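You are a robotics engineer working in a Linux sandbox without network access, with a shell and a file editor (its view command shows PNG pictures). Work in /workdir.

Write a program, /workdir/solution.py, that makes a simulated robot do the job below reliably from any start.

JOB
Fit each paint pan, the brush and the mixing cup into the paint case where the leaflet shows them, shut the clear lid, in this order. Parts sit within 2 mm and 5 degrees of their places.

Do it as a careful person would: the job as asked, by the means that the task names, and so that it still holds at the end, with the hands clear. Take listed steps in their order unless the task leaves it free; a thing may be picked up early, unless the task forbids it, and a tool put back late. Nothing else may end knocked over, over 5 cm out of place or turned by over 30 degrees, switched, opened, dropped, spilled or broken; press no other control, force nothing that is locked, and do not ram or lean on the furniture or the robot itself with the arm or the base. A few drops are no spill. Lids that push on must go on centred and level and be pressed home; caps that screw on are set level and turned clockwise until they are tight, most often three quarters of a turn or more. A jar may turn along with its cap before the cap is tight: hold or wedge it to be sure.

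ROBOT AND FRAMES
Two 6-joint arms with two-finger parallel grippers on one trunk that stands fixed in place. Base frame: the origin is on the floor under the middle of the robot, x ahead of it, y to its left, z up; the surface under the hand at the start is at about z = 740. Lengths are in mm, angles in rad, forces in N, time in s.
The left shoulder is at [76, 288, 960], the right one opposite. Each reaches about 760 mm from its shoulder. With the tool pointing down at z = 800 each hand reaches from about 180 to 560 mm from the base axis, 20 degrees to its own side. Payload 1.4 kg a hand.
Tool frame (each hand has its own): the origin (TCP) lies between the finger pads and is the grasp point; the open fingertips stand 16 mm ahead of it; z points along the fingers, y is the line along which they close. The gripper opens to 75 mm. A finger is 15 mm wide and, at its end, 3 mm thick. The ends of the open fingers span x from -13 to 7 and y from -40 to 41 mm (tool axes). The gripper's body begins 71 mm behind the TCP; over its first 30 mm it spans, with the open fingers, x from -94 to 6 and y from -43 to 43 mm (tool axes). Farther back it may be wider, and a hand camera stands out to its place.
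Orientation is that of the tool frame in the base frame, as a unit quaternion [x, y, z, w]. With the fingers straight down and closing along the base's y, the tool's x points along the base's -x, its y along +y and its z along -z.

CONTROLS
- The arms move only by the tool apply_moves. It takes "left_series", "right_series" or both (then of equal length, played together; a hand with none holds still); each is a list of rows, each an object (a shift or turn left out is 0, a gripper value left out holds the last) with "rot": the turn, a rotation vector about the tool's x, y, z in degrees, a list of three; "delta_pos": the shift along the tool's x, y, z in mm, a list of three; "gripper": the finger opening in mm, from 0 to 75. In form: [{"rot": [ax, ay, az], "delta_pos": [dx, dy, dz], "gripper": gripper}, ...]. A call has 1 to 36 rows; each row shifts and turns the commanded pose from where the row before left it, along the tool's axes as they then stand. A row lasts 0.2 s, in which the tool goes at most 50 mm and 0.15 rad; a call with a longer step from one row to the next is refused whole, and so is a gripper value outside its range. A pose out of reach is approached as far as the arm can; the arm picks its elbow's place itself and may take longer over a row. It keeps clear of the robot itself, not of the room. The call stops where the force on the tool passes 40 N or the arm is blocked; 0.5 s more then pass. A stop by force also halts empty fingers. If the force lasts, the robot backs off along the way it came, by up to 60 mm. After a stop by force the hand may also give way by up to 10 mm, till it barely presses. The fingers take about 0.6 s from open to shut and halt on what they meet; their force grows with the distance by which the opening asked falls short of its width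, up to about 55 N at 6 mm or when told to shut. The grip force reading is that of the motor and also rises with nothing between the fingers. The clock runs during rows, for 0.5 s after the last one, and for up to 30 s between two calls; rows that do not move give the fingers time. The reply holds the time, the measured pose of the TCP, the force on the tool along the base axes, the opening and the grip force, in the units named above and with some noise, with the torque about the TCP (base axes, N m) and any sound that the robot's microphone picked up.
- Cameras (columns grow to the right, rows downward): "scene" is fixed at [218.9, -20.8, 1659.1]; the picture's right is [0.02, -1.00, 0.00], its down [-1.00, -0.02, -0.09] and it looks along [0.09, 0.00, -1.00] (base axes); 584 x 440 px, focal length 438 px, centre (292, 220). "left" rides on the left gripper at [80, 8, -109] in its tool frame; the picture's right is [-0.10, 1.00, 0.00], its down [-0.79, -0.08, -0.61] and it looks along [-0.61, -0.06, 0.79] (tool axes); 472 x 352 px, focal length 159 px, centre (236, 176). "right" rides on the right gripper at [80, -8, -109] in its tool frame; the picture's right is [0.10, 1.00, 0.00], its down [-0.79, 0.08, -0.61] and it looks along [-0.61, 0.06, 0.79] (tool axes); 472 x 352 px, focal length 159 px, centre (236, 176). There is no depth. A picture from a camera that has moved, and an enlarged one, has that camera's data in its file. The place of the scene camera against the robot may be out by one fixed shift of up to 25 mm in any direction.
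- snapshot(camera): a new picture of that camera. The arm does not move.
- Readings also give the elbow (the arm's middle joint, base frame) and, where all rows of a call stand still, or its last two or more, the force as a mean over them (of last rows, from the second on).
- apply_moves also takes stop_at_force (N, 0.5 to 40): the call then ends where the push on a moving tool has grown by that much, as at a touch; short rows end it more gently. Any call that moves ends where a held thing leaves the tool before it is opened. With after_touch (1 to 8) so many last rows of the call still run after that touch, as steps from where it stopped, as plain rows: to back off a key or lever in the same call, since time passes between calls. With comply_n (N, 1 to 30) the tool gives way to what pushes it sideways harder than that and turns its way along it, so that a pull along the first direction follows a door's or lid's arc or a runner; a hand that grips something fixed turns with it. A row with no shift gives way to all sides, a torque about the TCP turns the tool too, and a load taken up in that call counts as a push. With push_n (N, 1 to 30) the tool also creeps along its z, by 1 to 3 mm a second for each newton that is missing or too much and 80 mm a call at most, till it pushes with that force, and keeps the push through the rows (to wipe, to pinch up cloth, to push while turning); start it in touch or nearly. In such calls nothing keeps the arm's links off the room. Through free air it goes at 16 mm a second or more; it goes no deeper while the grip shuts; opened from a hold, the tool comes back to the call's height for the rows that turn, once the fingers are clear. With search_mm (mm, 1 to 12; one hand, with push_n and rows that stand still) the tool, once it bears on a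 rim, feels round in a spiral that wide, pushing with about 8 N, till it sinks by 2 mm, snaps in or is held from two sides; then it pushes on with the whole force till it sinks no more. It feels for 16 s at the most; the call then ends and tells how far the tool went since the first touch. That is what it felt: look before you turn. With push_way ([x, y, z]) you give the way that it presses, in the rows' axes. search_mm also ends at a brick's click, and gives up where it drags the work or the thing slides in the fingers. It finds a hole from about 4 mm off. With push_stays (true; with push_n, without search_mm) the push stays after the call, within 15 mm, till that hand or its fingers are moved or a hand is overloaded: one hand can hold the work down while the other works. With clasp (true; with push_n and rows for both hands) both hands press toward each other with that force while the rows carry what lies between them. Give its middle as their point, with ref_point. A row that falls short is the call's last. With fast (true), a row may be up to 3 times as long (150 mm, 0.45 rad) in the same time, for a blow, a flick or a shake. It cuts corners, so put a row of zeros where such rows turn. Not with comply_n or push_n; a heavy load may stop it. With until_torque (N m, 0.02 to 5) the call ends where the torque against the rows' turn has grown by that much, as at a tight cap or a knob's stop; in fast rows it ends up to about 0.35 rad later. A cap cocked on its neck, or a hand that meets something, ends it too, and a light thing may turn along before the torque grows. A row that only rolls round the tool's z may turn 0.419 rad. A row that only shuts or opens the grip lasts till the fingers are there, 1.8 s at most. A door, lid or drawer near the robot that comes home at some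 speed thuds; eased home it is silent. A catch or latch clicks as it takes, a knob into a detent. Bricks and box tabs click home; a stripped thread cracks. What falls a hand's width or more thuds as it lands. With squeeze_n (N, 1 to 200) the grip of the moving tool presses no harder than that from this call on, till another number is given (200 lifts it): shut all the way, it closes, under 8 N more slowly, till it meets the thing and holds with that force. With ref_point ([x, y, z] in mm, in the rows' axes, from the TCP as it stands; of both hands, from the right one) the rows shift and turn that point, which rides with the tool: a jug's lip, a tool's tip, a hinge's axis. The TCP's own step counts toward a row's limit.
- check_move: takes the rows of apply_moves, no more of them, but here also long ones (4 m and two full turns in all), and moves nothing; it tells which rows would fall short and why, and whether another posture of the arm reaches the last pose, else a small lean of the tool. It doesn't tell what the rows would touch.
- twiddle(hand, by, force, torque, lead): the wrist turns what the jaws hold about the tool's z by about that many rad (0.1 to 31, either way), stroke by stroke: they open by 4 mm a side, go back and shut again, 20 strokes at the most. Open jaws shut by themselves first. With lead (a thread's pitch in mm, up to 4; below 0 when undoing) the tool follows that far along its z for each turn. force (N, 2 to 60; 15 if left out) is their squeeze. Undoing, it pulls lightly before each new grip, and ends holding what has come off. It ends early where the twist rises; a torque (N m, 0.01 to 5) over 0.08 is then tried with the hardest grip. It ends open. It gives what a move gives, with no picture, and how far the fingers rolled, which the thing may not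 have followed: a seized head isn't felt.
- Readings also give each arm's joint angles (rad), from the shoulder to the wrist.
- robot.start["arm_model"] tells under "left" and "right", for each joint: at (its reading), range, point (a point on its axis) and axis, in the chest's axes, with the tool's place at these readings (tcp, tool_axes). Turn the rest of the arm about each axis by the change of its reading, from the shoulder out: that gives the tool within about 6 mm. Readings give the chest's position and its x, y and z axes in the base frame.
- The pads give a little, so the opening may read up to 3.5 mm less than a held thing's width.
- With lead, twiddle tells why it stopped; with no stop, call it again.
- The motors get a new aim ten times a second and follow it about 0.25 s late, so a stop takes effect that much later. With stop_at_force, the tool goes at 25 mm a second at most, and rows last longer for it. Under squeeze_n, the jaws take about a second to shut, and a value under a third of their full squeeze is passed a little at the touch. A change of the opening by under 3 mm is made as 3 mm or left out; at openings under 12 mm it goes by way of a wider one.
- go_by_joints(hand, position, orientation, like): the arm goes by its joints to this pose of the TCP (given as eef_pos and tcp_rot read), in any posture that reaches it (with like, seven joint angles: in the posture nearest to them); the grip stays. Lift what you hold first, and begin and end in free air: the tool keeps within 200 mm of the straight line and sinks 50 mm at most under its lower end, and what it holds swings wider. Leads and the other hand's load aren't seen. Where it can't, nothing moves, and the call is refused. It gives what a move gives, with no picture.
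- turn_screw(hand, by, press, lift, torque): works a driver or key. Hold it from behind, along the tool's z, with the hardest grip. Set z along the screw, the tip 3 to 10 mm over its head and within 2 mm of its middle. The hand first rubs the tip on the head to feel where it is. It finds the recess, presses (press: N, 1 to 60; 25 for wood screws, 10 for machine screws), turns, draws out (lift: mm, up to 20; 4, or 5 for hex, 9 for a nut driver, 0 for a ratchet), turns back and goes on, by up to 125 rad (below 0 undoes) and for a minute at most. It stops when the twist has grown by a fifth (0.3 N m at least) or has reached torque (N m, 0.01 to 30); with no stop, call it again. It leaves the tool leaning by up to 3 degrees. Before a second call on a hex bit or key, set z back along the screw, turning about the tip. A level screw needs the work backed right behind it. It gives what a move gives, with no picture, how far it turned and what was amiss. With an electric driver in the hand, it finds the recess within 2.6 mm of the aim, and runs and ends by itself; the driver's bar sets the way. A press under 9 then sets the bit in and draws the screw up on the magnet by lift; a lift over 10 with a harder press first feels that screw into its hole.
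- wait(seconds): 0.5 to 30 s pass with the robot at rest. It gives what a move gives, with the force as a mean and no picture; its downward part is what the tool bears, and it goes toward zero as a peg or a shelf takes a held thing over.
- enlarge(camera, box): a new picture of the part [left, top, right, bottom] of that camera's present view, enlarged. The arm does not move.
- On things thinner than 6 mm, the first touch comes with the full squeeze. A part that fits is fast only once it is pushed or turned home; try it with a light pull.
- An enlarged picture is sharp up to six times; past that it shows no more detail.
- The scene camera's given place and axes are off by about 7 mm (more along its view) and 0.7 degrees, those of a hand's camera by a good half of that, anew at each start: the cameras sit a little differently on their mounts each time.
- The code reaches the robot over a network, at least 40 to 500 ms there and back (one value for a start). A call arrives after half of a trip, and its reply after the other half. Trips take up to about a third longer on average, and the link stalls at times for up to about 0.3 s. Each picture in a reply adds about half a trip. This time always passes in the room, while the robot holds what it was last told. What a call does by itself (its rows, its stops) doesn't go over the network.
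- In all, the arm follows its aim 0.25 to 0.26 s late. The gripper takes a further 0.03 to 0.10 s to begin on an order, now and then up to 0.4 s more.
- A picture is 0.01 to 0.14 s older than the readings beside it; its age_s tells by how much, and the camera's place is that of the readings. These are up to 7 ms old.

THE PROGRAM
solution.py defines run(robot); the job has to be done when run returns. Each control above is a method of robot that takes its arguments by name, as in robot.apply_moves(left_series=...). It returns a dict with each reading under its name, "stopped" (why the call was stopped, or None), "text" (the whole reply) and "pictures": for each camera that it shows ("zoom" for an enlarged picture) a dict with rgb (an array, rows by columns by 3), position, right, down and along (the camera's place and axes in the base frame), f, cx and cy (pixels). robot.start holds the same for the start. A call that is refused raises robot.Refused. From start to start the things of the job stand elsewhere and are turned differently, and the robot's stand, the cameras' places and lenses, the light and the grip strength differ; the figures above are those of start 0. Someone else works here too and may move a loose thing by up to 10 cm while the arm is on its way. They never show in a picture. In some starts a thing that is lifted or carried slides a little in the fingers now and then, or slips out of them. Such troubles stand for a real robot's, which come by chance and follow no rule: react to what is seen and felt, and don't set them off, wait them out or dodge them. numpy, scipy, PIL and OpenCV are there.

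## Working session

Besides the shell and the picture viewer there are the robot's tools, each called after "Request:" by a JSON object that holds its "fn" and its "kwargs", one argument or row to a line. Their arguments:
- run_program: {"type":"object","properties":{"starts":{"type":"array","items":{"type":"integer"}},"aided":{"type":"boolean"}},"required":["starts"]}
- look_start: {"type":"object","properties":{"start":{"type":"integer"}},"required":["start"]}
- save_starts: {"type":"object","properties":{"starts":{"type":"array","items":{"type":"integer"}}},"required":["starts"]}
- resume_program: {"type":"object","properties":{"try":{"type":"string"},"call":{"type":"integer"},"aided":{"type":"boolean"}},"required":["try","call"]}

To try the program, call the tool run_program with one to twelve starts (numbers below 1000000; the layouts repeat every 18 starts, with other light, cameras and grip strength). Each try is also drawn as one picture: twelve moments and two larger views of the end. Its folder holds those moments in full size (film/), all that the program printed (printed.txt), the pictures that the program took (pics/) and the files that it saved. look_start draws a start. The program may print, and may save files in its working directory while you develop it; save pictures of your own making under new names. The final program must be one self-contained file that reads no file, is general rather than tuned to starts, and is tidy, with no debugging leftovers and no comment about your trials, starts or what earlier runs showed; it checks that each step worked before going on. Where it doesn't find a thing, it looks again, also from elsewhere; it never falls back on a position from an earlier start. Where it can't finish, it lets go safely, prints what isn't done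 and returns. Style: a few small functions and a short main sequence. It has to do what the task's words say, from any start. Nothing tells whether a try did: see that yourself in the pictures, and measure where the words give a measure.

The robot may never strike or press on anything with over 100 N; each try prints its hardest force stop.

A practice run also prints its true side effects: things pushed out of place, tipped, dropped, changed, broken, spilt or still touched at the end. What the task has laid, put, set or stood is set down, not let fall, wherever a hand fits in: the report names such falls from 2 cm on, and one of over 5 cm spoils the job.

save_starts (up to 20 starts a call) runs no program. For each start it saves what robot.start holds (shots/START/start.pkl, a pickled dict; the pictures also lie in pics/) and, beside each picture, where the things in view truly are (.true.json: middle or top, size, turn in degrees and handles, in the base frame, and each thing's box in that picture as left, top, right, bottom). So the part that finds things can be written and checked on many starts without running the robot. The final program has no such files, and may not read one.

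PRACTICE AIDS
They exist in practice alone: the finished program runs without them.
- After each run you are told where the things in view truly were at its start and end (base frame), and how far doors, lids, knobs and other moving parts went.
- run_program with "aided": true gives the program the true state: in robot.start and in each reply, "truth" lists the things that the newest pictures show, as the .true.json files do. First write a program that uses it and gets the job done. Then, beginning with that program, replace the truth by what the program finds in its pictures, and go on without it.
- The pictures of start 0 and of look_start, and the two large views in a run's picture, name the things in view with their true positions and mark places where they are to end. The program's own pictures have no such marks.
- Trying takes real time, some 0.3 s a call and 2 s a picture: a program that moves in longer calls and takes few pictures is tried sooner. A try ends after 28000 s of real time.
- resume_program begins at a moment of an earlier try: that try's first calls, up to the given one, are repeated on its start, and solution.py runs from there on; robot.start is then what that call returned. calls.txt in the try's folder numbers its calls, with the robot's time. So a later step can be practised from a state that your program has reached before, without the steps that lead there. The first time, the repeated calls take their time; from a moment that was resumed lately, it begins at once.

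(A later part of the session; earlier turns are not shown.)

```bash
cd /workdir; cat src/4_*.py src/5_*.py
```

```text
# ---------------------------------------------------------------- an arm

def hand_bodies(opening):
    """The fingers, the gripper's body and its motor as convex bodies in the tool frame."""
    fingers = [np.r_[grid([-8, 7.5], [s * (opening / 2 + 1.5), s * (opening / 2 + 4.5)], [16.5]),
                     grid([-90, 8], [s * (opening / 2 + 1.5), s * (opening / 2 + 23)], [-63])] for s in (-1, 1)]
    return fingers + [grid([-108, 8], [-62, 62], [-95, -60]), grid([-75, -10], [-32, 32], [-120, -95])]


@functools.cache
def hand_points(opening):
    """Points on the fingers, the body, the wrist and the camera in the tool frame, and the extra room each needs."""
    rows, half = [], max(43, opening / 2 + 24)
    for z in (16, 12, 6, 0, -7, -14, -24, -34, -44, -54):
        back, thick = np.interp(z, [-54, -44, -34, 16], [-97, -72, -57, -7]), np.interp(z, [-63, -24, -4, 16], [22, 12, 6.5, 3.5])
        rows.append(grid(np.linspace(back, 6.5, 3 - int(back / 14)), np.outer([-1, 1], [opening / 2, opening / 2 + thick]).ravel(), [z]))
    rows += [grid(np.linspace(-105, 7, 8), np.linspace(-half, half, 6), [-62, -95]),
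             grid([70, 88, 105], [-24, 0, 24], [-140, -105]), grid([10, 30, 50], [-12, 12], [-120])]
    rows += [ring(np.array([-44, 0, z]), 32 if z > -200 else 50, 1, 10)[:, 0] for z in range(-115, -290, -25)]
    points = np.concatenate(rows)
    return points, np.clip(-0.06 * points[:, 2], 0, 5)


def camera_pose(picture):
    axes = np.column_stack([picture["right"], picture["down"], picture["along"]])
    return pose(picture["position"], Rotation.from_matrix(axes).as_matrix())


class Arm:
    """One arm, with a running estimate of how its true pose differs from its readings."""
    BASE, OFFSET, SAG, PLAY, MOUNT, LOCAL = (slice(0, 4), slice(4, 10), slice(10, 14), slice(14, 17),
                                             slice(17, 20), slice(20, 26))
    DOUBT = np.r_[8, 8, 3, np.r_[1, 1, 1.5, 1.5, 2.5, 2.5, 2.5, 0.7, 0.7, 2, 3, [0.15] * 3, [0.5] * 3, [0.12] * 6] * DEG]
    SPARE = np.array([[0.1, -0.1], [0.1, -0.1], [0.55, -0.1], [0.1, -0.1], [0.1, -0.1], [0.1, -0.1]])

    def __init__(self, robot, side, origin):
        self.robot, self.side, self.origin = robot, side, np.array(origin, float)
        self.sign, self.parked, self.visited = 1 if side == "left" else -1, False, []
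        self.chain = Chain(robot.start["arm_model"][side], robot.start["chest position"])
        self.fix, self.doubt = np.zeros(26), np.diag(self.DOUBT ** 2)
        self.note(robot.start)
        self.command, self.goal, self.looked_from, self.way = self.read, self.q, self.q, np.ones(6)
        self.mount = inv(self.read) @ camera_pose(robot.start["pictures"][side])
        self.lag = {way: way * np.array([0.35, 1.1, 0.6, 0.6, 0.6, 0.5]) * DEG for way in (-1, 1)}

    def note(self, reply):
        value = lambda name: reply[f"{self.side}_{name}"]
        self.read = pose(value("eef_pos"), Rotation.from_quat(value("tcp_rot")).as_matrix())
        self.opening, self.reply = value("opening"), reply
        q = np.array(value("joint angles"))[Chain.JOINTS]
        J, T = self.chain.jacobian(q), self.chain.forward(q)
        miss = np.r_[self.read[:3, 3] - T[:3, 3], rotvec(self.read[:3, :3] @ T[:3, :3].T)]
        weight = np.array([4e-5] * 3 + [1] * 3)
        self.q = q + np.linalg.solve((J.T * weight) @ J + np.eye(6), (J.T * weight) @ miss)

    def nearness(self, q):
        return np.exp(-(norm(q - self.looked_from) / 0.3) ** 2)

    def tool(self, q=None, fix=None, way=None):
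        """The true pose of the tool at these joint readings."""
        q, fix, way = (own if given is None else given for given, own in ((q, self.q), (fix, self.fix), (way, self.way)))
        links = self.chain.links(q)
        weight_at = put(links[-1], self.chain.wrist - 50 * Z)
        true = q + fix[self.OFFSET] + fix[self.LOCAL] * self.nearness(q)
        true[:3] += fix[self.PLAY] * way[:3]
        true[1:5] += fix[self.SAG] * [(L[:3, :3] @ a) @ cross(Z, weight_at - put(L, p)) / 300 for L, a, p
                                      in zip(links[1:5], self.chain.axis[1:5], self.chain.point[1:5])]
        return pose(fix[:3], rot(Z * fix[3])) @ pose(-self.origin) @ self.chain.forward(true)

    def camera(self, fix=None):
        return self.tool(fix=fix) @ self.mount @ pose(R=rot((self.fix if fix is None else fix)[self.MOUNT]))

    def joints(self, T, way=None):
        """Joint readings at which the tool truly has this pose, or None if that is out of easy reach."""
        asked = pose(self.origin) @ T
        q = self.chain.solve(asked)
        q = self.chain.solve(pose([-25, 0, 0]) @ asked) if q is None else q
        for _ in range(3):
            if q is not None:
                q = self.chain.solve(self.chain.forward(q) @ inv(self.tool(q, way=way)) @ T)
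        return q if self.easy(q) else None

    def easy(self, q, spare=1.0):
        low, high = (self.chain.range + spare * self.SPARE).T
        return q is not None and (low < q).all() and (q < high).all()

    def strain(self, q):
        """Grows as the joints near the ends of their ranges."""
        low, high = (self.chain.range + self.SPARE).T
        return 3 * np.exp(-np.minimum(q - low, high - q) / 0.3).sum()

    def bearing(self, point):
        return np.arctan2(*(point + self.origin - self.chain.point[0])[1::-1])

    def line(self, a, b):
        """Joint angles on the way from a to b, along which the tool's height changes evenly if it can."""
        shares = np.linspace(0, 1, int(abs(b - a).max() / 0.035) + 2)[1:]
        heights = np.interp(shares, [0, 1], [self.chain.forward(q)[2, 3] for q in (a, b)])
        plain, level = [a + (b - a) * s for s in shares], []
        for q, height in zip(plain, heights):
            T = self.chain.forward(q)
            level.append(self.chain.solve(pose(Z * (height - T[2, 3])) @ T))
            if not self.easy(level[-1], 0.6):
                return plain
        return level

    def send(self, aims, extra=(), **options):
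        """Commands these joint angles one after the other."""
        rows, self.heard = [], ""
        for aim in aims:
            T = self.chain.forward(aim)
            step, self.command = twist(inv(self.command) @ T), T
            n = int(max(norm(step[:3]) / 45, norm(step[3:]) / 0.14)) + 1
            rows += [{"delta_pos": (step[:3] @ rot(step[3:] * k / n) / n).tolist(), "rot": (step[3:] / n / DEG).tolist()}
                     for k in range(n)]
        rows += extra
        for first in range(0, len(rows), 36):
            self.note(self.robot.apply_moves(**{f"{self.side}_series": rows[first:first + 36]}, **options))
            self.heard += self.reply["text"]
            if self.reply["stopped"]:
                why = self.reply["stopped"]
                self.resume()
                raise Trouble(f"the {self.side} arm was stopped: {why}")

    def resume(self):
        """After a stop, makes the commanded pose known again."""
        self.command, like = self.read, np.insert(self.q, 2, 0).tolist()
        try:
            self.note(self.robot.go_by_joints(hand=self.side, position=self.read[:3, 3].tolist(), like=like,
                                              orientation=Rotation.from_matrix(self.read[:3, :3]).as_quat().tolist()))
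        except self.robot.Refused:
            pass

    def travel(self, legs, learn=0.0, start=None):
        """Goes along legs of (joint angles, mm a row), leading each joint by the lag that its friction gives it."""
        q, aims, slid = self.q if start is None else start, [], np.zeros(6)
        for goal, pace in legs:
            way = np.where(abs(goal - q) > 0.1 * DEG, np.sign(goal - q), self.way)
            lag = np.where(way > 0, self.lag[1], self.lag[-1])
            motion = self.chain.jacobian(q) @ (goal - q)
            n = int(max(norm(motion[:3]), 250 * norm(motion[3:]), 150 * abs(goal - q).max()) / pace) + 1
            aims += [q + (goal - q) * k / n + lag for k in range(int((way == self.way).all()), n + 1)]
            slid = slid * (way == self.way) + abs(goal - q)
            q, self.goal, self.way = goal, goal, way
        self.send(aims, [{}])
        for way in (-1, 1):
            taught = learn * (self.way == way) * (slid > 0.5 * DEG)
            self.lag[way] += taught * np.clip(q - self.q, -DEG, DEG)

    def aim(self, T, way=None):
        q = self.joints(T, way)
        if q is None:
            raise Trouble("a pose is out of reach")
        return q

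    def follow(self, poses, pace):
        self.travel([(self.aim(T), pace) for T in poses])

    def lower(self, T, learn=0.4):
        """Comes down to a pose with a run-up for every joint, which makes the stop repeatable."""
        run = self.aim(T) - self.aim(pose(12 * Z) @ T)
        moves = abs(run) > 0.25 * DEG
        way = np.where(moves, np.sign(run), 1.0)
        low = self.aim(T, way)
        back = low - way * np.maximum(abs(run), 0.8 * DEG)
        self.travel([(back, 10), (np.where(moves, back, low), 2.5), (low, 2.5)], learn)

    def flexed(self, T, shift):
        """Joint angles for a pose, with the soft wrist alone turned on as if to shift the tool sideways: a light push."""
        q = self.aim(T)
        return q + np.r_[0, 0, 0, np.linalg.solve(self.chain.jacobian(q)[:2, 3:5], shift[:2]), 0]

    def relax(self):
        self.send([self.q + (self.lag[1] + self.lag[-1]) / 2])

    def grip(self, opening, squeeze=10):
        if abs(opening - self.opening) > 1.5:
            self.send([], [{"gripper": float(opening)}, {}], squeeze_n=squeeze)
        return self.opening

    def picture(self, at=None, half=80.0):
        """A view from the hand, enlarged so that it shows half mm to each side of a point if one is given."""
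        if at is None:
            picture = self.robot.snapshot(camera=self.side)["pictures"][self.side]
        else:
            whole = self.robot.start["pictures"][self.side]
            size, P = np.array(whole["rgb"].shape[1::-1]), put(inv(self.camera()), at)
            reach = size * np.clip(whole["f"] * half / max(P[2], 1) / size[0], 1 / 12, 1 / 2)
            middle = np.clip(whole["f"] * P[:2] / max(P[2], 1) + [whole["cx"], whole["cy"]], reach, size - reach)
            picture = self.robot.enlarge(camera=self.side, box=np.r_[middle - reach, middle + reach].tolist())["pictures"]["zoom"]
        view = View(picture, self.camera())
        view.free = view.without([put(self.tool(), body) for body in hand_bodies(self.opening)])
        return view

    def calibrate(self, view, covered=()):
        """Corrects the estimate, and the view's pose, by the case if the view shows it."""
        free, fade = view.without(covered), np.ones(26)
        if view.shows(CASE_EDGES[:, 0], free).sum() < 60:
            return False
        fade[self.LOCAL] = self.nearness(self.q)
        self.fix, self.looked_from = self.fix * fade, self.q
        self.doubt = self.doubt * np.outer(fade, fade) + np.diag((1 - fade ** 2) * self.DOUBT ** 2)
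        H = self.sensitivity()
        doubt = H @ self.doubt @ H.T + spread(0.5, 0.5, 0.1, 0.1)
        found = find_case(view, doubt, free)
        if found is None:
            return False
        view.camera, before = inv(found[0]) @ view.camera, self.fix
        for _ in range(3):
            H = self.sensitivity()
            gain = self.doubt @ H.T @ np.linalg.inv(H @ self.doubt @ H.T + found[1] + spread(0.15, 0.15, 0.03, 0.03))
            self.fix = before + gain @ (twist(view.camera @ inv(self.camera())) + H @ (self.fix - before))
        self.doubt = self.doubt - gain @ H @ self.doubt
        return True

    def sensitivity(self):
        back = inv(self.camera())
        return np.array([twist(self.camera(self.fix + 1e-4 * d) @ back) for d in np.eye(26)]).T * 1e4

    def measure_fingers(self, views):
        """Sets the camera's place on the hand by where the open fingertips show in views from different poses."""
        tips = np.array([[6.0, s * (self.opening / 2 + 1.8), 15.5] for s in (-1, 1)])
        light, view = np.max([v.rgb.max(2) for v in views], 0), views[0]
        mount = self.mount @ pose(R=rot(self.fix[self.MOUNT]))
        dark = cv2.morphologyEx((light < 0.55 * np.median(light[:40]) + 15).astype("u1"), cv2.MORPH_OPEN, np.ones((3, 3)))
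        rays, middle = [], dark.shape[1] // 2
        for first, half in ((0, dark[:, :middle]), (middle, dark[:, middle:])):
            labels = cv2.connectedComponents(half)[1]
            rows, columns = np.nonzero(labels == np.argmax(np.bincount(labels[half > 0], minlength=1)))
            apex = np.array([first + columns[rows <= rows.min() + 2].mean(), rows.min()])
            rays.append(mount[:3, :3] @ np.r_[(apex - view.centre) / view.f, 1])
        depths = np.linalg.lstsq(np.column_stack([-rays[0], rays[1]]), tips[1] - tips[0], rcond=None)[0]
        place = np.mean(tips - depths[:, None] * rays, 0)
        if norm(place - self.mount[:3, 3]) > 14 or norm(np.diff(tips - depths[:, None] * rays, axis=0)) > 3:
            return False
        self.mount[:3, 3] = place
        return True


# ---------------------------------------------------------------- the bench, and ways through it

CARRY = 20.0
LEANS = (0, -12, 12, -22, 22, -30, 30, -36, 36, 42)
WALLS = [((-46, -120, TABLE), (46, 120, FLOOR)), ((-4, -120, TABLE), (50, 120, 0)), ((-46, -120, TABLE), (-43, 120, 0)),
         ((-46, 110, TABLE), (0, 120, 0)), ((-46, -120, TABLE), (0, -54, 0)), ((-33, 35, TABLE), (-13, 41, 3))]
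WOODWORK = [((x - 20, y - 19, TABLE), (x + 20, y + 19, -10)) for x in (-41.5, 41.5) for y in (-114, 114)] + [
    ((-139, -64, TABLE), (-111, 24, -11)), ((-135, -62, TABLE), (-115, -54, 4)), ((-135, 14, TABLE), (-115, 22, 4))]
TOP = ((-232, -560), (400, 560))


class Room:
    """Boxes to keep clear of, each given by a frame and two corners in it."""

    def __init__(self, boxes):
        self.frames = np.array([inv(T @ pose(np.add(low, high) / 2)) for T, low, high in boxes])
        self.halves = np.array([[np.subtract(high, low) / 2] for _, low, high in boxes])

    def distances(self, points):
        inside = points @ self.frames[:, :3, :3].transpose(0, 2, 1) + self.frames[:, None, :3, 3]
        return (abs(inside) - self.halves).max(2)

    def gap(self, points, extra=0.0):
        return (self.distances(points) - extra).min()

    def beside(self, points):
        """The gap to all but the first box, which is the table."""
        return self.distances(points)[1:].min()

    def hand_gap(self, T, opening, load=None):
        points, extra = hand_points(2 * round(opening / 2))
        gap = self.gap(put(T, points), extra)
        return gap if load is None else min(gap, self.gap(put(T, load)))


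class Bench:
    """The two arms, and what is known of the things before them."""

    def __init__(self, robot):
        self.robot, self.origin = robot, find_origin(robot)
        self.arms = [Arm(robot, side, self.origin) for side in ("left", "right")]
        self.parts, self.sharpness, self.seats, self.last_seen, self.done = {}, {}, {}, {}, set()
        self.lid, self.leaflet, self.held = LID_OPEN, None, None

    def room(self, without=(), lid=None):
        own, base = np.eye(4), pose(-self.origin)
        boxes = [(own, (-900, -900, -99), (900, 900, TABLE)), (base, (-300, -430, 812), (163, 430, 908))]
        boxes += [(own, *corners) for corners in WALLS + WOODWORK]
        boxes += [(T, kind_of(name).low, kind_of(name).high) for name, T in self.parts.items() if name not in without]
        if "lid" not in without:
            hinged = lid_pose(self.lid if lid is None else lid)
            boxes += [(hinged, (-96, -122, -1), (0, 122, 14)), (hinged, (-104, -22, 2), (-90, 22, 14))]
        if self.leaflet is None:
            return Room(boxes + [(pose([80, 0, TABLE]) @ SHEET, (0, -400, -200), (305, 400, 0))])
        return Room(boxes + [(self.leaflet @ SHEET, (-10, -216, -150), (310, 216, 4))])

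    def covers(self):
        """What hides the table or could be taken for a part, as convex bodies."""
        return [put(self.leaflet @ SHEET, grid([0, 305], [-212, 212], [0])),
                put(lid_pose(self.lid), LABEL_EDGES[:, 0])] + [grid(*zip(*corners)) for corners in WOODWORK]

    def calibrate(self, arm, view):
        near = [kind_of(name).corners(T, 1.0) for name, T in self.parts.items() if norm(T[:2, 3]) < 220]
        held = [kind_of(self.held[0]).corners(arm.tool() @ self.held[1], 4.0)] if self.held else []
        return arm.calibrate(view, near + held)

    def notice(self, view):
        """Notes the loose parts that the view shows, unless a sharper one has shown them there."""
        for name, (T, sharpness) in spot(view, view.without(self.covers())).items():
            known = self.parts.get(name)
            on_table = (TOP[0] < T[:2, 3]).all() and (T[:2, 3] < TOP[1]).all()
            if not on_table or name in self.done or self.held and name == self.held[0]:
                continue
            if known is None or sharpness > self.sharpness[name] or norm(T[:3, 3] - known[:3, 3]) > 25:
                self.parts[name], self.sharpness[name] = T, sharpness

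    def forget(self, name):
        self.last_seen[name] = self.parts.pop(name)[:3, 3]

    def go(self, arm, goal):
        """Takes the arm to these joint angles, round what is in the way, once the other is out of its way."""
        for other in self.arms:
            if other is not arm:
                self.park(other)
        self.drive(arm, goal)

    def park(self, arm):
        if not arm.parked:
            self.drive(arm, arm.aim(pose(np.array([300, 400 * arm.sign, 980]) - self.origin, downward())))
            arm.parked = True

    def drive(self, arm, goal):
        load = None
        if self.held:
            kind = kind_of(self.held[0])
            load = put(self.held[1], grid(*(np.linspace(a, b, int((b - a) / 13) + 2) for a, b in zip(kind.low, kind.high))))
        arm.parked = False
        for stretch in route(arm, goal, self.room(), load):
            arm.travel([(q, 22) for q in stretch], learn=0.3)
        if abs(arm.q - goal).max() > 5 * DEG:
            arm.resume()
            raise Trouble("the arm did not arrive")

    def look(self, arm, points, distance, normal=Z):
        """Goes to where the hand's camera sees the points, and takes a picture."""
        arm.grip(75)
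        self.go(arm, vantage(arm, self.room(), np.array(points, float), distance, normal))
        arm.visited.append(arm.q)
        return arm.picture()


def find_origin(robot):
    """Where the case stands in the base frame, by the first pictures."""
    guess, found = np.array([470.0, 0.0, 740 - TABLE]), []
    for picture in robot.start["pictures"].values():
        view = View(picture, pose(-guess) @ camera_pose(picture))
        case = find_case(view, spread(80, 12, 2.5, 5), view.free)
        found += [case[0][:3, 3] * [1, 1, 0]] if case else []
    if not found:
        raise Trouble("the paint case is not in sight")
    return guess + np.median(found, 0)


def route(arm, goal, room, load):
    """Stretches of joint angles that lead to the goal in free air; a load is kept low if that can be done."""
    gap = lambda q: room.hand_gap(arm.tool(q), arm.opening, load)
    least = min(7.0, gap(arm.q) - 1.5, gap(goal) - 1.5)

    def clear(a, b):
        line = arm.line(a, b)
        return line if all(gap(q) > least for q in line[::4] + line) else None

    direct = clear(arm.q, goal)
    if direct:
        return [direct]
    ends, trees = np.array([arm.tool(q)[:3, 3] for q in (arm.q, goal)]), ([], [])
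    length = lambda q: np.linalg.norm(arm.tool(q)[:3, 3] - ends, axis=1).sum() + 40 * (norm(q - arm.q) + norm(q - goal))
    for rise in (40, 120, 200) if load is None else (0, 0, 10, 60, 150):
        vias = []
        for _ in range(120):
            T = arm.tool(arm.q + RANDOM.uniform() * (goal - arm.q))
            shift = [*RANDOM.normal(0, RANDOM.choice([20, 60, 120]), 2), ends[:, 2].max() - T[2, 3] + RANDOM.uniform(0, rise)]
            q = arm.joints(pose(T[:3, 3] + shift, rot(RANDOM.normal(0, [0.12, 0.12, 0.4])) @ T[:3, :3]))
            vias += [q] if q is not None and gap(q) > 12 else []
        for q in sorted(vias, key=length)[:40]:
            first, last = clear(arm.q, q), clear(q, goal)
            if first and last:
                return [first, last]
            for own, line in enumerate((first, last)):
                if line:
                    trees[own].append((q, line))
                    for other, rest in sorted(trees[1 - own], key=lambda node: norm(node[0] - q))[:2]:
                        middle = clear(other, q) if own else clear(q, other)
                        if middle:
                            return [rest, middle, line] if own else [line, middle, rest]
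    raise Trouble("no free way")


def vantage(arm, room, points, distance, normal):
    """Joint angles from which the camera sees most of the points, face on, and not from where it has looked before."""
    view, centre, options = View(arm.robot.start["pictures"][arm.side], arm.mount), points.mean(0), []
    free = view.without(hand_bodies(75))
    for _ in range(1200):
        R = downward(arm.bearing(centre) + RANDOM.uniform(-1.8, 1.8), RANDOM.uniform(-0.3, 1.0))
        R = rot(cross(-Z, rot(Z * arm.bearing(centre)) @ X) * -RANDOM.uniform(-0.7, 0.1)) @ R
        ray = R @ arm.mount[:3, :3] @ [RANDOM.uniform(-0.8, 0.8), RANDOM.uniform(-0.7, 0), 1]
        T = pose(centre - distance * RANDOM.uniform(0.9, 1.15) * ray / norm(ray) - R @ arm.mount[:3, 3], R)
        q = arm.chain.solve(pose(arm.origin) @ T)
        if arm.easy(q, 1.5):
            stale = max([np.exp(-(norm(q - old) / 0.7) ** 2) for old in arm.visited], default=0)
            seen = view.shows(put(inv(T), points), free).mean()
            options.append((seen - 0.7 * normal @ ray / norm(ray) - 0.4 * stale - 0.06 * norm(q - arm.q), T))
    for _, T in sorted(options, key=lambda option: -option[0]):
        if room.hand_gap(T, 75) > 25 and arm.joints(T) is not None:
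            return arm.joints(T)
    raise Trouble("no place to look from")
```

```bash
cd /workdir; cat src/6_*.py src/7_*.py src/8_*.py
```

```text
# ---------------------------------------------------------------- looking round

def survey(bench):
    """Calibrates both arms by the case, reads the leaflet and notes where the parts lie."""
    views = [view for arm in bench.arms for view in learn_arm(bench, arm)]
    for arm in sorted(bench.arms * 3, key=lambda arm: arm.parked):
        order = study_leaflet(bench, arm)
        if order:
            break
    else:
        raise Trouble("the leaflet could not be read")
    bench.seats = {**dict(zip(order, POCKETS)), "brush": BRUSH_SEAT, "cup": CUP_SEAT}
    for view in views:
        bench.notice(view)


def learn_arm(bench, arm):
    """Looks at the case from three poses; returns the views."""
    views, fingers = [], [arm.picture(put(arm.tool(), 5 * Z), 60)]
    for distance in (260, 220, 170, 240, 200, 250, 210):
        view = bench.look(arm, CASE_EDGES[::12, 0], distance)
        if fingers:
            fingers.append(arm.picture(put(arm.tool(), 5 * Z), 60))
            fingers = [] if arm.measure_fingers(fingers) else fingers
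            view.camera = arm.camera()
        views += [view] if not fingers and bench.calibrate(arm, view) else []
        if len(views) == 3:
            return views
    raise Trouble(f"the {arm.side} camera could not be matched to the case")


def study_leaflet(bench, arm):
    """Notes where the leaflet stands; returns the order of the colours in it, or None."""
    sheet = put(pose([150, 0, TABLE]) @ SHEET, grid([20, 60, 120, 200], np.linspace(-200, 200, 7), [0]))
    view = bench.look(arm, np.r_[sheet, CASE_EDGES[::25, 0]], 310, rot(-Y * 25 * DEG) @ Z)
    foot = find_leaflet(view) if bench.calibrate(arm, view) else None
    if foot is None:
        return None
    close = arm.picture(put(foot, DRAWING[:3, 3]), 110)
    foot = find_drawing(close, foot)
    if foot is None:
        return None
    bench.leaflet = foot
    bench.notice(view)
    return read_leaflet(close, foot)


def search(bench, name, near):
    """Looks over the table, outward from a place, until the part is found."""
    regions = [[*near[:2], TABLE], *grid([-130, 20, 160], [-400, -240, -80, 80, 240, 400], [TABLE])]
    for centre in np.array(sorted(regions, key=lambda p: norm(p[:2] - near[:2])) * 2):
        if name in bench.parts:
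            return
        arm = min(bench.arms, key=lambda a: norm((centre + a.origin - a.chain.point[0])[:2]) + 120 * a.parked)
        try:
            view = bench.look(arm, centre + grid([-80, 0, 80], [-90, 0, 90], [0]), 240)
        except Trouble:
            continue
        bench.calibrate(arm, view)
        bench.notice(view)
        bench.notice(arm.picture(centre, 150))
    raise Trouble(f"the {name} part is not in sight")


def close_view(bench, arm, name, T):
    """An enlarged view of a part that is thought to have this pose."""
    view = arm.picture(put(T, kind_of(name).patch.mean(0) - 10 * Z), 45 + max(kind_of(name).high))
    bench.calibrate(arm, view)
    return view


def examine(view, name, guess, doubt, by_colour=False):
    """The part's pose near where it is thought to be, or None if it isn't there."""
    kind = kind_of(name)
    sunk = np.clip(-guess[2, 3], 0, -FLOOR) * (norm(guess[:2, 3] - CUP_SEAT[:2, 3]) < 5)
    fits = [refine(view, kind, guess @ pose(shift), doubt, 3, sunk=sunk) for shift in grid([0, -4, 4], [0, -4, 4], [0])]
    fits = [(share - 0.005 * norm(T[:3, 3] - guess[:3, 3]), T) for T, seen, share in fits if seen == name or not by_colour]
    share, T = max(fits, key=lambda fit: fit[0], default=(0, None))
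    if share < 0.6:
        return None
    return bristles_first(view, T @ pose(20 * X)) if kind is BRUSH and T[2, 3] < -4 else T


# ---------------------------------------------------------------- planning a move

class Move(NamedTuple):
    """A part's way from one pose to another."""
    name: str
    arm: Arm
    grip: Grip
    opening: float
    source: np.ndarray
    target: np.ndarray


def above(kind, T):
    return pose(Z * max(CARRY - T[2, 3] - kind.low[2], 18)) @ T


def level(T):
    return pose(T[:3, 3], rot(Z * heading(T)))


def tipped(grip, seat, back, height, rise=4.2):
    """The part with its leading corner this far back from its place and above it, and the next corners higher by rise."""
    corner = np.array(grip.corner)
    turn = rot(cross(Z, rise / 2 * corner / (corner ** 2 + 1)))
    return pose(seat[:3, 3] + corner - turn @ corner - back * corner / 6 + height * Z, turn @ seat[:3, :3])


def holds(bench, name, T, seated=False, room=None):
    """For each arm and grip, the cheapest free way to have the fingers round the part: (cost, pose, opening, joints)."""
    kind, room, found = kind_of(name), room or bench.room([name]), {}
    for grip, lean, k in itertools.product(kind.grips, LEANS, range(kind.turns)):
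        P, grip = T @ pose(R=rot(Z * 2 * np.pi * k / kind.turns)), grip._replace(lean=lean)
        path = [tipped(grip, P, 0, 5.5, 1), tipped(grip, P, 0, 5.5)] if seated else [P, pose(15 * Z) @ P]
        path = [part @ grip.tool for part in path + [above(kind, path[int(seated)])]]
        for arm in bench.arms:
            if not all(arm.easy(arm.chain.solve(pose(arm.origin) @ G), 0.5) for G in path[::2]):
                continue
            gap, opening = max((min(min(room.hand_gap(G, grip.width + play) for G in path), play / 2), grip.width + play)
                               for play in ((8,) if seated else (8, 12, 16)))
            joints = [arm.joints(G) for G in path[::2]] if gap > 1.5 else [None]
            if all(q is not None for q in joints):
                cost = 15 / gap + abs(lean) / 15 + seated * max(0, lean - 20) / 6 + arm.strain(joints[1]) + 0.7 * arm.parked
                hold = [cost + max(0, grip.tip[2] - 8), P, opening, joints[1]]
                found[arm, grip] = min(found.get((arm, grip), hold), hold, key=lambda hold: hold[0])
    return found


def pair(name, here, there):
    """The cheapest move with one grip that suits both ends, or None."""
    cost = lambda key: here[key][0] + there[key][0] + 0.2 * norm(here[key][3] - there[key][3])
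    key = min((key for key in here if key in there), key=cost, default=None)
    return key and Move(name, *key, here[key][2], here[key][1], there[key][1])


def detour(bench, name, here):
    """A move to a free spot on the table from which the part can go to its seat."""
    kind, room = kind_of(name), bench.room([name], LID_OPEN)
    onward = holds(bench, name, bench.seats[name], True, room)
    spots = [lying(kind, p, yaw * DEG) for p in grid(range(-180, 41, 30), range(-240, 241, 30), [0]) for yaw in (0, 45, 90, 135)]
    body = grid(*(np.linspace(a, b, 5) for a, b in zip(kind.low[:2], kind.high[:2])), [kind.low[2] + 3])
    spots = [T for T in spots if room.beside(put(T, body)) > 22 and kind.corners(T)[:, 0].min() > TOP[0][0] + 30]
    for T in sorted(spots, key=lambda T: norm(T[:2, 3] - [-60, 0]) + 0.5 * norm(T[:2, 3] - bench.parts[name][:2, 3]))[:80:2]:
        move = pair(name, here, holds(bench, name, T))
        if move and pair(name, holds(bench, name, T, room=room), onward):
            return move
    raise Trouble(f"no free spot for the {name} part")


# ---------------------------------------------------------------- picking and placing

def sight_loose(bench, move, guess):
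    """The pose of the part that is to be picked, by a close look, or None if it is gone or the plan no longer suits."""
    name, kind = move.name, kind_of(move.name)
    T = examine(close_view(bench, move.arm, name, guess), name, guess, spread(4, 3, 2, 5), by_colour=guess is move.source)
    if T is None:
        if norm(bench.parts[name][:3, 3] - move.source[:3, 3]) < 5:
            bench.forget(name)
        return None
    bench.parts[name], bench.sharpness[name] = pose(Z * max(0, TABLE - kind.low[2] - T[2, 3])) @ level(T), np.inf
    room, change = bench.room([name]), twist(inv(move.source) @ level(T))
    gap = min(room.hand_gap(pose(rise * Z) @ bench.parts[name] @ move.grip.tool, move.opening) for rise in (0, 15))
    return level(T) if gap > 0.5 and norm(change[:2]) < 10 and abs(change[5]) < 12 * DEG else None


def pick(bench, move):
    """Takes the part, unless it turns out to lie otherwise than planned; returns whether it did."""
    name, arm, kind, grip = move.name, move.arm, kind_of(move.name), move.grip.tool
    arm.grip(move.opening)
    bench.go(arm, arm.aim(above(kind, move.source) @ grip))
    view = arm.picture()
    bench.calibrate(arm, view)
    bench.notice(view)
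    seen = sight_loose(bench, move, move.source)
    for _ in range(3):
        if seen is not None:
            arm.lower(seen @ grip)
            seen = sight_loose(bench, move, seen)
        if seen is None:
            arm.follow([above(kind, move.source) @ grip], 6)
            return False
        miss = (arm.tool() - seen @ grip)[:3, 3]
        if norm(miss[:2]) < 3 and abs(miss[2]) < 1.6:
            break
    offset = (inv(arm.tool()) @ seen @ grip)[:3, 3] * [1, 0, 1]
    if abs(arm.grip(0, kind.squeeze) - move.grip.width + 1) > 4:
        raise Trouble(f"the grip missed the {name} part")
    bench.held = (name, pose(offset) @ inv(grip))
    del bench.parts[name]
    arm.follow([pose(6 * Z) @ seen @ grip, above(kind, seen) @ grip], 6)
    return True


def sight_held(bench, arm):
    """Measures afresh where the hand is and how the part sits in it; returns the part's pose."""
    name, inside = bench.held
    view, doubt = close_view(bench, arm, name, arm.tool() @ inside), spread(2, 2, 4, 3)
    if name == "cup":
        ray = (inv(arm.tool() @ inside) @ view.camera)[:3, 3]
        doubt[:3, :3] -= 3.98 * np.outer(ray, ray) / (ray @ ray)
    T = examine(view, name, arm.tool() @ inside, doubt)
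    if T is None:
        raise Trouble(f"the {name} part does not show in the hand")
    bench.held = (name, inv(arm.tool()) @ T)
    return T


def release(bench, move):
    arm, inside = move.arm, bench.held[1]
    T = arm.tool() @ inside
    bench.held, bench.parts[move.name], bench.sharpness[move.name] = None, level(T), 0
    arm.relax()
    arm.grip(move.grip.width + 8)
    arm.follow([pose(10 * Z) @ arm.tool(), above(kind_of(move.name), T) @ inv(inside)], 5)


def insert(bench, move):
    """Dips the part's leading corner into its seat, pushes it against the walls there, lets it down and levels it."""
    arm, seat, corner = move.arm, move.target, np.array(move.grip.corner)
    for _ in range(5):
        bench.go(arm, arm.aim(above(kind_of(move.name), tipped(move.grip, seat, 1, 0)) @ inv(bench.held[1])))
        bench.calibrate(arm, arm.picture())
        sight_held(bench, arm)
        tool = lambda *how: tipped(move.grip, seat, *how) @ inv(bench.held[1])
        arm.lower(tool(1, 4))
        for how, push in (((1, 3), 12), ((1, -3), 8), ((0, -3, 1), 0)):
            arm.travel([(arm.flexed(tool(*how), push * np.sign(corner)), 3)], start=arm.goal)
        miss = sight_held(bench, arm)[:3, 3] - seat[:3, 3]
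        if norm(miss[:2]) < 1.8 and miss[2] < 5.2:
            return release(bench, move)
        arm.follow([pose(20 * Z) @ arm.tool()], 5)
    raise Trouble(f"the {move.name} part would not go in")


def set_down(bench, move, target):
    arm = move.arm
    bench.go(arm, arm.aim(above(kind_of(move.name), target) @ move.grip.tool))
    bench.calibrate(arm, arm.picture())
    arm.lower(pose(-2.5 * Z) @ target @ inv(bench.held[1]), learn=0)
    release(bench, move)


def check_seat(bench, arm, name, seat):
    """Notes whether the part lies in its seat."""
    T = examine(close_view(bench, arm, name, seat), name, seat, spread(1.5, 2, 3, 2))
    miss = None if T is None else twist(inv(seat) @ T)
    if miss is not None and norm(miss[:2]) < 1.6 and abs(miss[2]) < 2.5 and norm(miss[3:]) < 4 * DEG:
        bench.parts[name] = seat
        bench.done.add(name)
    else:
        bench.done.discard(name)
        bench.forget(name) if T is None else bench.parts.update({name: level(T)})


def recover(bench, move):
    """After a mishap, puts back what the hand still holds, or else opens and lifts it."""
    arm = move.arm
    arm.note(bench.robot.wait(seconds=1))
    if bench.held and arm.opening > move.grip.width / 2:
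        arm.follow([pose(10 * Z) @ arm.tool()], 4)
        return set_down(bench, move, move.source)
    if bench.held:
        bench.last_seen[move.name], bench.held = arm.tool()[:3, 3], None
    arm.grip(move.opening)
    arm.follow([pose(Z * np.clip(45 - arm.tool()[2, 3], 0, 36)) @ arm.tool()], 5)


def carry(bench, move):
    try:
        if not pick(bench, move):
            return
        if norm(move.target[:3, 3] - bench.seats[move.name][:3, 3]) > 1:
            return set_down(bench, move, move.target)
        insert(bench, move)
    except Trouble:
        recover(bench, move)
        raise
    check_seat(bench, move.arm, move.name, move.target)


# ---------------------------------------------------------------- the lid

FORK = 36


def fork_path(side, lean, first, last):
    """Tool poses that swing the open lid down by its tab: the far finger draws it over its balance, the near one bears it."""
    path = []
    for angle, finger in [(a, 1) for a in range(130, 65, -8)] + [(a, -1) for a in range(50, -3, -4)]:
        slant = rot(-Y * np.interp(angle, [0, 130], [last, first]) * DEG)
        tab = put(lid_pose(angle * DEG), TAB) - finger * (FORK / 2 + 2) * slant[:, 0]
        path.append(pose(tab, slant @ downward(side * np.pi / 2, lean * DEG)) @ pose(-9 * Z))
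    behind = pose(path[0][:3, 2] * -25 + 8 * rot(-Y * first * DEG)[:, 0]) @ path[0]
    return [behind, behind @ pose(25 * Z), *path, pose(-20 * X) @ path[-1], pose(-25 * X + 30 * Z) @ path[-1]]


def plan_swing(bench):
    room, plans = bench.room(["lid"]), []
    for arm, side, lean, first, last in itertools.product(bench.arms, (-1, 1), (0, -12, 12, -24, 24), (0, 12, 24, 36), (36, 50)):
        path = fork_path(side, lean, first, last)
        joints = [arm.chain.solve(pose(arm.origin) @ T) for T in path]
        if all(arm.easy(q) for q in joints) and min(room.hand_gap(T, FORK) for T in path) > 0.5:
            plans.append((max(map(arm.strain, joints)) + (first + abs(lean) - last) / 15 + 0.7 * arm.parked, arm, path))
    for _, arm, path in sorted(plans, key=lambda plan: plan[0]):
        if all(arm.joints(T) is not None for T in path):
            return arm, path
    raise Trouble("no way to swing the lid")


def lid_angle(bench, arm):
    """Measures how far the lid stands open."""
    label = np.concatenate([put(lid_pose(angle), LABEL_EDGES[::10, 0]) for angle in (0, LID_OPEN)])
    for _ in range(4):
        view = bench.look(arm, np.r_[label, CASE_EDGES[::25, 0]], 240, rot(-Y * 20 * DEG) @ Z)
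        angle = find_lid(view) if bench.calibrate(arm, view) else None
        if angle is not None:
            bench.lid = angle
            return angle
    raise Trouble("the lid's label is not in sight")


def swing_lid(bench, down):
    """Eases the lid down onto its catch, or opens it from there."""
    for _ in range(3):
        arm, path = plan_swing(bench)
        path = path if down else path[::-1]
        arm.grip(FORK)
        bench.go(arm, arm.aim(path[0]))
        bench.calibrate(arm, arm.picture())
        arm.follow(path, 5)
        bench.lid = CATCH if down else LID_OPEN
        if abs(bench.lid - lid_angle(bench, arm)) < (5 if down else 20) * DEG:
            return
    raise Trouble("the lid did not follow the hand")


def press_lid(bench):
    """Presses the lid's front with the fingertips, a little harder each time, until it clicks."""
    room, plans = bench.room(), []
    for arm, yaw, lean in itertools.product(bench.arms, range(-60, 61, 30), (0, 12, 24)):
        T = pose([-36, 0, 14], downward(yaw * DEG, lean * DEG)) @ pose(-16 * Z)
        joints = [arm.joints(pose(rise * Z) @ T) for rise in (25, -45)]
        if all(q is not None for q in joints) and room.hand_gap(pose(25 * Z) @ T, 0) > 10:
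            plans.append((arm.strain(joints[0]) + lean / 12 + 2 * arm.parked, arm, T))
    if not plans:
        raise Trouble("no way to press the lid")
    _, arm, T = min(plans, key=lambda plan: plan[0])
    arm.grip(0, 40)
    bench.go(arm, arm.aim(pose(25 * Z) @ T))
    for depth in range(0, 46, 5):
        arm.follow([pose(-depth * Z) @ T], 4)
        if "click" in arm.heard:
            break
    arm.follow([pose(25 * Z) @ T], 6)
    return arm


# ---------------------------------------------------------------- the job

def uncover(bench, name):
    """Moves aside what keeps the hand from the part: a neighbour, or the open lid."""
    T, loose = bench.parts[name], [other for other in bench.parts if other not in bench.done]
    for other in sorted(loose, key=lambda other: norm(bench.parts[other][:3, 3] - T[:3, 3]))[1:4]:
        if holds(bench, name, T, room=bench.room([name, other])):
            here = holds(bench, other, bench.parts[other])
            if here:
                return carry(bench, detour(bench, other, here))
    if bench.lid < 2 * CATCH or not holds(bench, name, T, room=bench.room([name], CATCH)):
        bench.forget(name)
        raise Trouble(f"the {name} part can't be gripped where it lies")
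    swing_lid(bench, down=True)


def next_step(bench, name):
    """Does one thing toward getting the part into its seat."""
    if name not in bench.parts:
        search(bench, name, bench.last_seen.get(name, np.array([90, 60, 0])))
    if bench.lid < LID_OPEN - 20 * DEG:
        for other, T in bench.parts.items():
            here = other not in bench.done and T[0, 3] > 50 and holds(bench, other, T)
            if here and not holds(bench, other, T, room=bench.room([other], LID_OPEN)):
                return carry(bench, detour(bench, other, here))
        return swing_lid(bench, down=False)
    here = holds(bench, name, bench.parts[name])
    if not here:
        return uncover(bench, name)
    carry(bench, pair(name, here, holds(bench, name, bench.seats[name], True)) or detour(bench, name, here))


def fit(bench, name):
    for _ in range(16):
        if name in bench.done:
            return
        try:
            next_step(bench, name)
        except Trouble as trouble:
            print(f"Trying again: {trouble}.")
    raise Trouble(f"the {name} part is not in its place")


def inspect(bench):
    """Checks every seat."""
    arm = min(bench.arms, key=lambda arm: arm.parked)
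    for _ in range(3):
        doubtful = [name for name in bench.seats if name not in bench.done]
        view = bench.look(arm, CASE_EDGES[::12, 0], 190)
        if bench.calibrate(arm, view):
            for name, seat in bench.seats.items():
                check_seat(bench, arm, name, seat)
            return len(bench.done) == len(PARTS)
    return False


def fill_case(bench):
    for _ in range(3):
        for name in bench.seats:
            fit(bench, name)
        if inspect(bench):
            return
    raise Trouble("not all parts stay in their places")


def shut_lid(bench):
    swing_lid(bench, down=True)
    for _ in range(3):
        if lid_angle(bench, press_lid(bench)) < CATCH / 2:
            return
    raise Trouble("the lid did not catch")


def run(robot):
    bench = Bench(robot)
    try:
        survey(bench)
        fill_case(bench)
        shut_lid(bench)
        print("Done: all parts are in their places and the lid is shut.")
    except Trouble as trouble:
        print(f"Gave up: {trouble}. Not done: {', '.join([name for name in PARTS if name not in bench.done] + ['lid'])}.")
    for arm in bench.arms:
        bench.park(arm)
```

```bash
cd /workdir; cat dev/hook.py dev/e9.py dev/e8.py mk.sh; cat dev/ed.py; cat dev/S.py
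```

```text
# ---- dev hooks
import pickle, time, traceback
np.set_printoptions(precision=2, suppress=True, linewidth=220, legacy="1.25")
LOG = []
STATE = {}
_picture = Arm.picture
def _pic(self, at=None, half=80.0):
    v = _picture(self, at, half); STATE['arm'] = self
    tag = "/".join(f.name for f in traceback.extract_stack()[-4:-1])
    b = STATE.get("bench")
    LOG.append(dict(view=v, tag=tag, side=self.side, q=self.q.copy(), tool=self.tool(), guess=v.camera.copy(), opening=self.opening, t=self.reply["t"], truth=self.reply.get("truth"), mount=self.mount.copy(), fix=self.fix.copy(),
        parts=dict(b.parts), held=b.held, leaflet=b.leaflet, lid=b.lid, origin=b.origin))
    return v
Arm.picture = _pic
_binit = Bench.__init__
def _bi(self, robot):
    _binit(self, robot); STATE["bench"] = self
Bench.__init__ = _bi
_vinit = View.__init__
def _vi(self, picture, camera):
    _vinit(self, picture, camera); self.raw = picture
View.__init__ = _vi
def dump():
    out = []
    for l in LOG:
        l = dict(l); v = l.pop("view")
        l.update(png=cv2.imencode(".png", np.ascontiguousarray(v.raw["rgb"][:, :, ::-1]))[1], f=v.f, cx=v.raw["cx"], cy=v.raw["cy"], camera=v.camera)
        out.append(l)
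    pickle.dump(out, open("log.pkl", "wb")); pickle.dump(SENDS, open("sends.pkl", "wb"))
SENDS = []
_travel = Arm.travel
def _tv(self, legs, learn=0.0, **o):
    q0, lag0 = self.q.copy(), {k: v.copy() for k, v in self.lag.items()}
    _travel(self, legs, learn, **o)
    tags = [f.name for f in traceback.extract_stack()[-4:-1]]; r = self.reply; b = STATE["bench"]
    SENDS.append(dict(side=self.side, tag="/".join(tags), q0=q0, goal=legs[-1][0], q=self.q.copy(), cmd=self.chain.solve(self.command), way=self.way.copy(), lag=lag0, t=r["t"],
                      W=np.r_[r[self.side + "_wrist_force"], r[self.side + "_torque"]], J=self.chain.jacobian(self.q), want=self.tool(legs[-1][0]), got=self.tool(), held=b.held))
    if STATE.get("steps") and ("insert" in tags[-2:] and tags[-1] != "drive" or "pick" in tags[-2:] and tags[-1] == "lower"):
        I = b.held[1] if b.held else np.eye(4)
        say("      ", tags[-1], "want", (self.tool(legs[-1][0]) @ I)[:3, 3].round(1), "got", ps(self.tool() @ I) if b.held else self.tool()[:3, 3].round(1), "F", r[self.side + "_wrist_force"])
Arm.travel = _tv
def truths(reply):
    tr = {t["name"].replace(" paint pan", "").replace("paint ", "").replace("mixing ", ""): t for t in reply.get("truth") or []}
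    STATE.setdefault("truth", {}).update(tr); tr = STATE["truth"]
    if "case" not in tr: return {}
    o = np.array([*tr["case"]["centre"][:2], 756])
    return {n: (np.array([*t["centre"][:2], t["foot_top_z"][0]]) - o, t["yaw"], t["tilt"]) for n, t in tr.items() if "yaw" in t}
def say(*a):
    b = STATE.get("bench")
    print(f"[{max(x.reply['t'] for x in b.arms):.0f}s #{len(LOG)}]" if b else "", *a)
_cal = Arm.calibrate
def _c(self, view, covered=()):
    g = view.camera; ok = _cal(self, view, covered)
    if STATE.get("verbose", 1) > 1 or not ok and traceback.extract_stack()[-4].name not in ("sight_loose", "carry") or norm((view.camera - g)[:3, 3]) > 4: say("  cal", self.side, ok, twist(view.camera @ inv(g)) * [1, 1, 1, 57, 57, 57])
    return ok
Arm.calibrate = _c
_mf = Arm.measure_fingers
def _m(self, views):
    m = self.mount[:3, 3].copy(); ok = _mf(self, views); say("  fingers", self.side, ok, self.mount[:3, 3] - m); return ok
Arm.measure_fingers = _m
_route = route
def route(*a):
    t = time.time(); r = _route(*a)
    if len(r) > 1: say("  route", len(r), [a[0].tool(s[-1])[:3, 3].round() for s in r], f"{time.time() - t:.1f}s")
    return r

def tr_of(name):
    b = STATE["bench"]
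    for a in sorted(b.arms, key=lambda a: a.reply["t"]): tr = truths(a.reply)
    t = tr.get(name)
    return t and f"true {t[0].round(1)} yaw {t[1]:.1f} tilt {t[2]:.1f}" or ""
def ps(T): return "None" if T is None else f"{T[:3, 3].round(1)} yaw {heading(T) / DEG:.1f} tilt {(T[:2, 2] / DEG).round(1)}"
_refine = refine
def refine(*a, **k):
    r = _refine(*a, **k); STATE.setdefault("shares", []).append(r[2]); return r
_examine = examine
def examine(view, name, guess, doubt, **k):
    STATE["shares"] = []; arm = STATE["arm"]
    T = _examine(view, name, guess, doubt, **k); LOG[-1].update(name=name, part_guess=guess, part=T, doubt=doubt)
    who = traceback.extract_stack()[-2].name
    say(f"   {who} {name}", ps(T), "| guess", guess[:3, 3].round(1) , f"sh {max(STATE['shares']):.2f} op {arm.opening:.1f}", tr_of(name)); return T
_carry = carry
def carry(bench, m):
    G = m.source @ m.grip.tool
    say(f"MOVE {m.name} {m.arm.side} w{m.grip.width} o{m.opening} lean {m.grip.lean} tip {m.grip.tip[2]}", m.source[:3, 3].round(), "->", m.target[:3, 3].round(), round(heading(m.target) / DEG))
    return _carry(bench, m)
_sl = study_leaflet
def study_leaflet(bench, arm):
    o = _sl(bench, arm); say("leaflet", ps(bench.leaflet), o and " ".join(o)); return o
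_la = lid_angle
def lid_angle(bench, arm):
    a = _la(bench, arm); say("lid", round(a / DEG, 1), [t.get("now") for t in arm.reply.get("truth") or [] if "lid" in t["name"]]); return a
_se = search
def search(bench, name, near):
    say("search", name, near.round()); _se(bench, name, near)
_run = run
def run(robot):
    try:
        truths(robot.start); _run(robot); say("end")
    finally:
        dump()
STATE["steps"] = True
STATE["steps"] = True
def fill_case(bench):
    for name in list(bench.seats)[:4] + ["cup"]:
        for k in range(2):
            try:
                if name not in bench.done: next_step(bench, name)
            except Trouble as t: say("TROUBLE", t)
def shut_lid(bench): pass
#!/bin/sh
cd /workdir && cat src/[0-9]_*.py dev/hook.py $@ > solution.py && python -c "import ast;ast.parse(open('solution.py').read())" && wc -l solution.py
def sub(f, a, b):
    f = "/workdir/" + f
    s = open(f).read(); assert s.count(a) >= 1, (f, a); open(f, "w").write(s.replace(a, b, 1))
def between(f, a, b, new):
    f = "/workdir/" + f
    s = open(f).read(); i = s.index(a); j = len(s) if b is None else s.index(b, i + 1); open(f, "w").write(s[:i] + new + s[j:])
import glob, sys, pickle, json
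import numpy as np
src = "".join(open(f).read() for f in sorted(glob.glob("/workdir/src/[0-9]_*.py")))
exec(compile(src, "src", "exec"))
sys.path.insert(0, "/workdir/dev")
from lg import load, montage
np.set_printoptions(precision=2, suppress=True, linewidth=200)
def mkview(l):
    v = View(dict(rgb=l["rgb"], f=l["f"], cx=l["cx"], cy=l["cy"]), l["camera"].copy())
    tool = l["camera"] @ inv(l["guess"]) @ l["tool"]
    v.free = v.without([put(tool, b) for b in hand_bodies(l["opening"])])
    v.raw = l["rgb"]; v.hand = tool
    return v
def draw(v, pts, im=None, col=(0, 255, 0), sc=2):
    if im is None: im = cv2.resize(v.raw, None, fx=sc, fy=sc, interpolation=cv2.INTER_CUBIC)
    for u in v.pixels(pts):
        u = (u + 0.5) * sc - 0.5
        if abs(u).max() < 5000: cv2.circle(im, (int(u[0] * 16), int(u[1] * 16)), 12, col, -1, cv2.LINE_AA, 4)
    return im
def rect(v, T, xs, ys, z, s=0.25, g=10):
    gx, gy = np.meshgrid(np.arange(*xs, s), np.arange(*ys, s), indexing="ij")
    r = sample(v.raw, v.pixels(put(T, np.stack([gx, gy, z + 0 * gx], -1))))
    if g:
        for x in range(xs[0], xs[1], g): r[int((x - xs[0]) / s), ::4] = (255, 0, 255)
        for y in range(ys[0], ys[1], g): r[::4, int((y - ys[0]) / s)] = (255, 0, 255)
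    return r
def alltruth(s):
    out = {}
    for c in ("scene", "left", "right"):
        tr = json.load(open(f"/workdir/shots/{s}/pics/000_{c}.true.json"))
        tr = tr if isinstance(tr, list) else [v for v in tr.values() if isinstance(v, list)][0]
        for t in tr: out[t["name"]] = t
    c = out["paint case"]["centre"]; o = np.array([c[0], c[1], 756.])
    P = {}
    for n, t in out.items():
        if "yaw" in t: P[n.replace(" paint pan", "").replace("paint ", "").replace("mixing ", "")] = pose([t["centre"][0] - o[0], t["centre"][1] - o[1], -16], rot(Z * t["yaw"] * DEG))
    return o, P
def scene(s):
    st = pickle.load(open(f"/workdir/shots/{s}/start.pkl", "rb")); p = st["pictures"]["scene"]
    o, P = alltruth(s)
    v = View(p, pose(-o) @ camera_pose(p)); v.raw = p["rgb"]
    T, _ = find_case(v, spread(25, 15, 2, 2), v.free); v.camera = inv(T) @ v.camera
    return v, o, P
def startview(s, cam):
    st = pickle.load(open(f"/workdir/shots/{s}/start.pkl", "rb")); p = st["pictures"][cam]
    o, P = alltruth(s)
    v = View(p, pose(-o) @ camera_pose(p)); v.raw = p["rgb"]
    if cam != "scene":
        tool = pose(-o) @ pose(st[cam + "_eef_pos"], Rotation.from_quat(st[cam + "_tcp_rot"]).as_matrix())
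        v.free = v.without([put(tool, b) for b in hand_bodies(75)])
    T, _ = find_case(v, spread(25, 15, 2.5, 3), v.free); v.camera = inv(T) @ v.camera
    return v, o, P
def startviews():
    import os
    f = "/workdir/dev/sv.pkl"
    if not os.path.exists(f):
        out = []
        for s in range(18):
            for cam in ("scene", "left", "right"):
                v, o, P = startview(s, cam)
                out.append((s, cam, v.raw, v.f, v.centre, v.camera, v.free.astype("u1"), o, P))
        pickle.dump(out, open(f, "wb"))
    for s, cam, raw, f, c, T, free, o, P in pickle.load(open(f, "rb")):
        v = View(dict(rgb=raw, f=f, cx=c[0] + .5, cy=c[1] + .5), T); v.raw = raw; v.free = free.astype("f4")
        yield s, cam, v, o, P
class Rb:
    class Refused(Exception): pass
LEAF = {3: (141, 90, 0), 5: (170, 0, 0), 7: (150, 92, 0), 13: (172, 0, 0), 16: (167, -22, 0), 17: (110, 92, -4)}
def fakebench(s):
    rb = Rb(); rb.start = pickle.load(open(f"/workdir/shots/{s}/start.pkl", "rb"))
    o, P = alltruth(s)
    g = globals(); fo = g["find_origin"]; g["find_origin"] = lambda r: o
    b = Bench(rb); g["find_origin"] = fo
    b.leaflet = P["leaflet"] @ pose(R=rot(Z * np.pi / 2)) @ pose([-99.5, 0, 0]) if "leaflet" in P else pose([*LEAF[s][:2], -16], rot(Z * LEAF[s][2] * DEG))
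    b.parts = {n: lying(kind_of(n), P[n][:3, 3], heading(P[n])) for n in PARTS if n in P}
    b.seats = {**dict(zip(PAINTS, POCKETS)), "brush": BRUSH_SEAT, "cup": CUP_SEAT}
    return b
def next_move(bench, name):
    here = holds(bench, name, bench.parts[name])
    return here and (pair(name, here, holds(bench, name, bench.seats[name], True)) or detour(bench, name, here))
def show(b, m):
    G = m.source @ m.grip.tool
    room = b.room([m.name])
    direct = norm(m.target[:3, 3] - b.seats[m.name][:3, 3]) < 1
    return f"{m.name}:{m.arm.side[0]} w{m.grip.width}{'h' if m.grip.tip[2] > 8 else ''} o{m.opening} l{m.grip.lean} g{room.hand_gap(G, m.opening):.0f}" + ("" if direct else f" STAGE{m.target[:2, 3].round()}")
```

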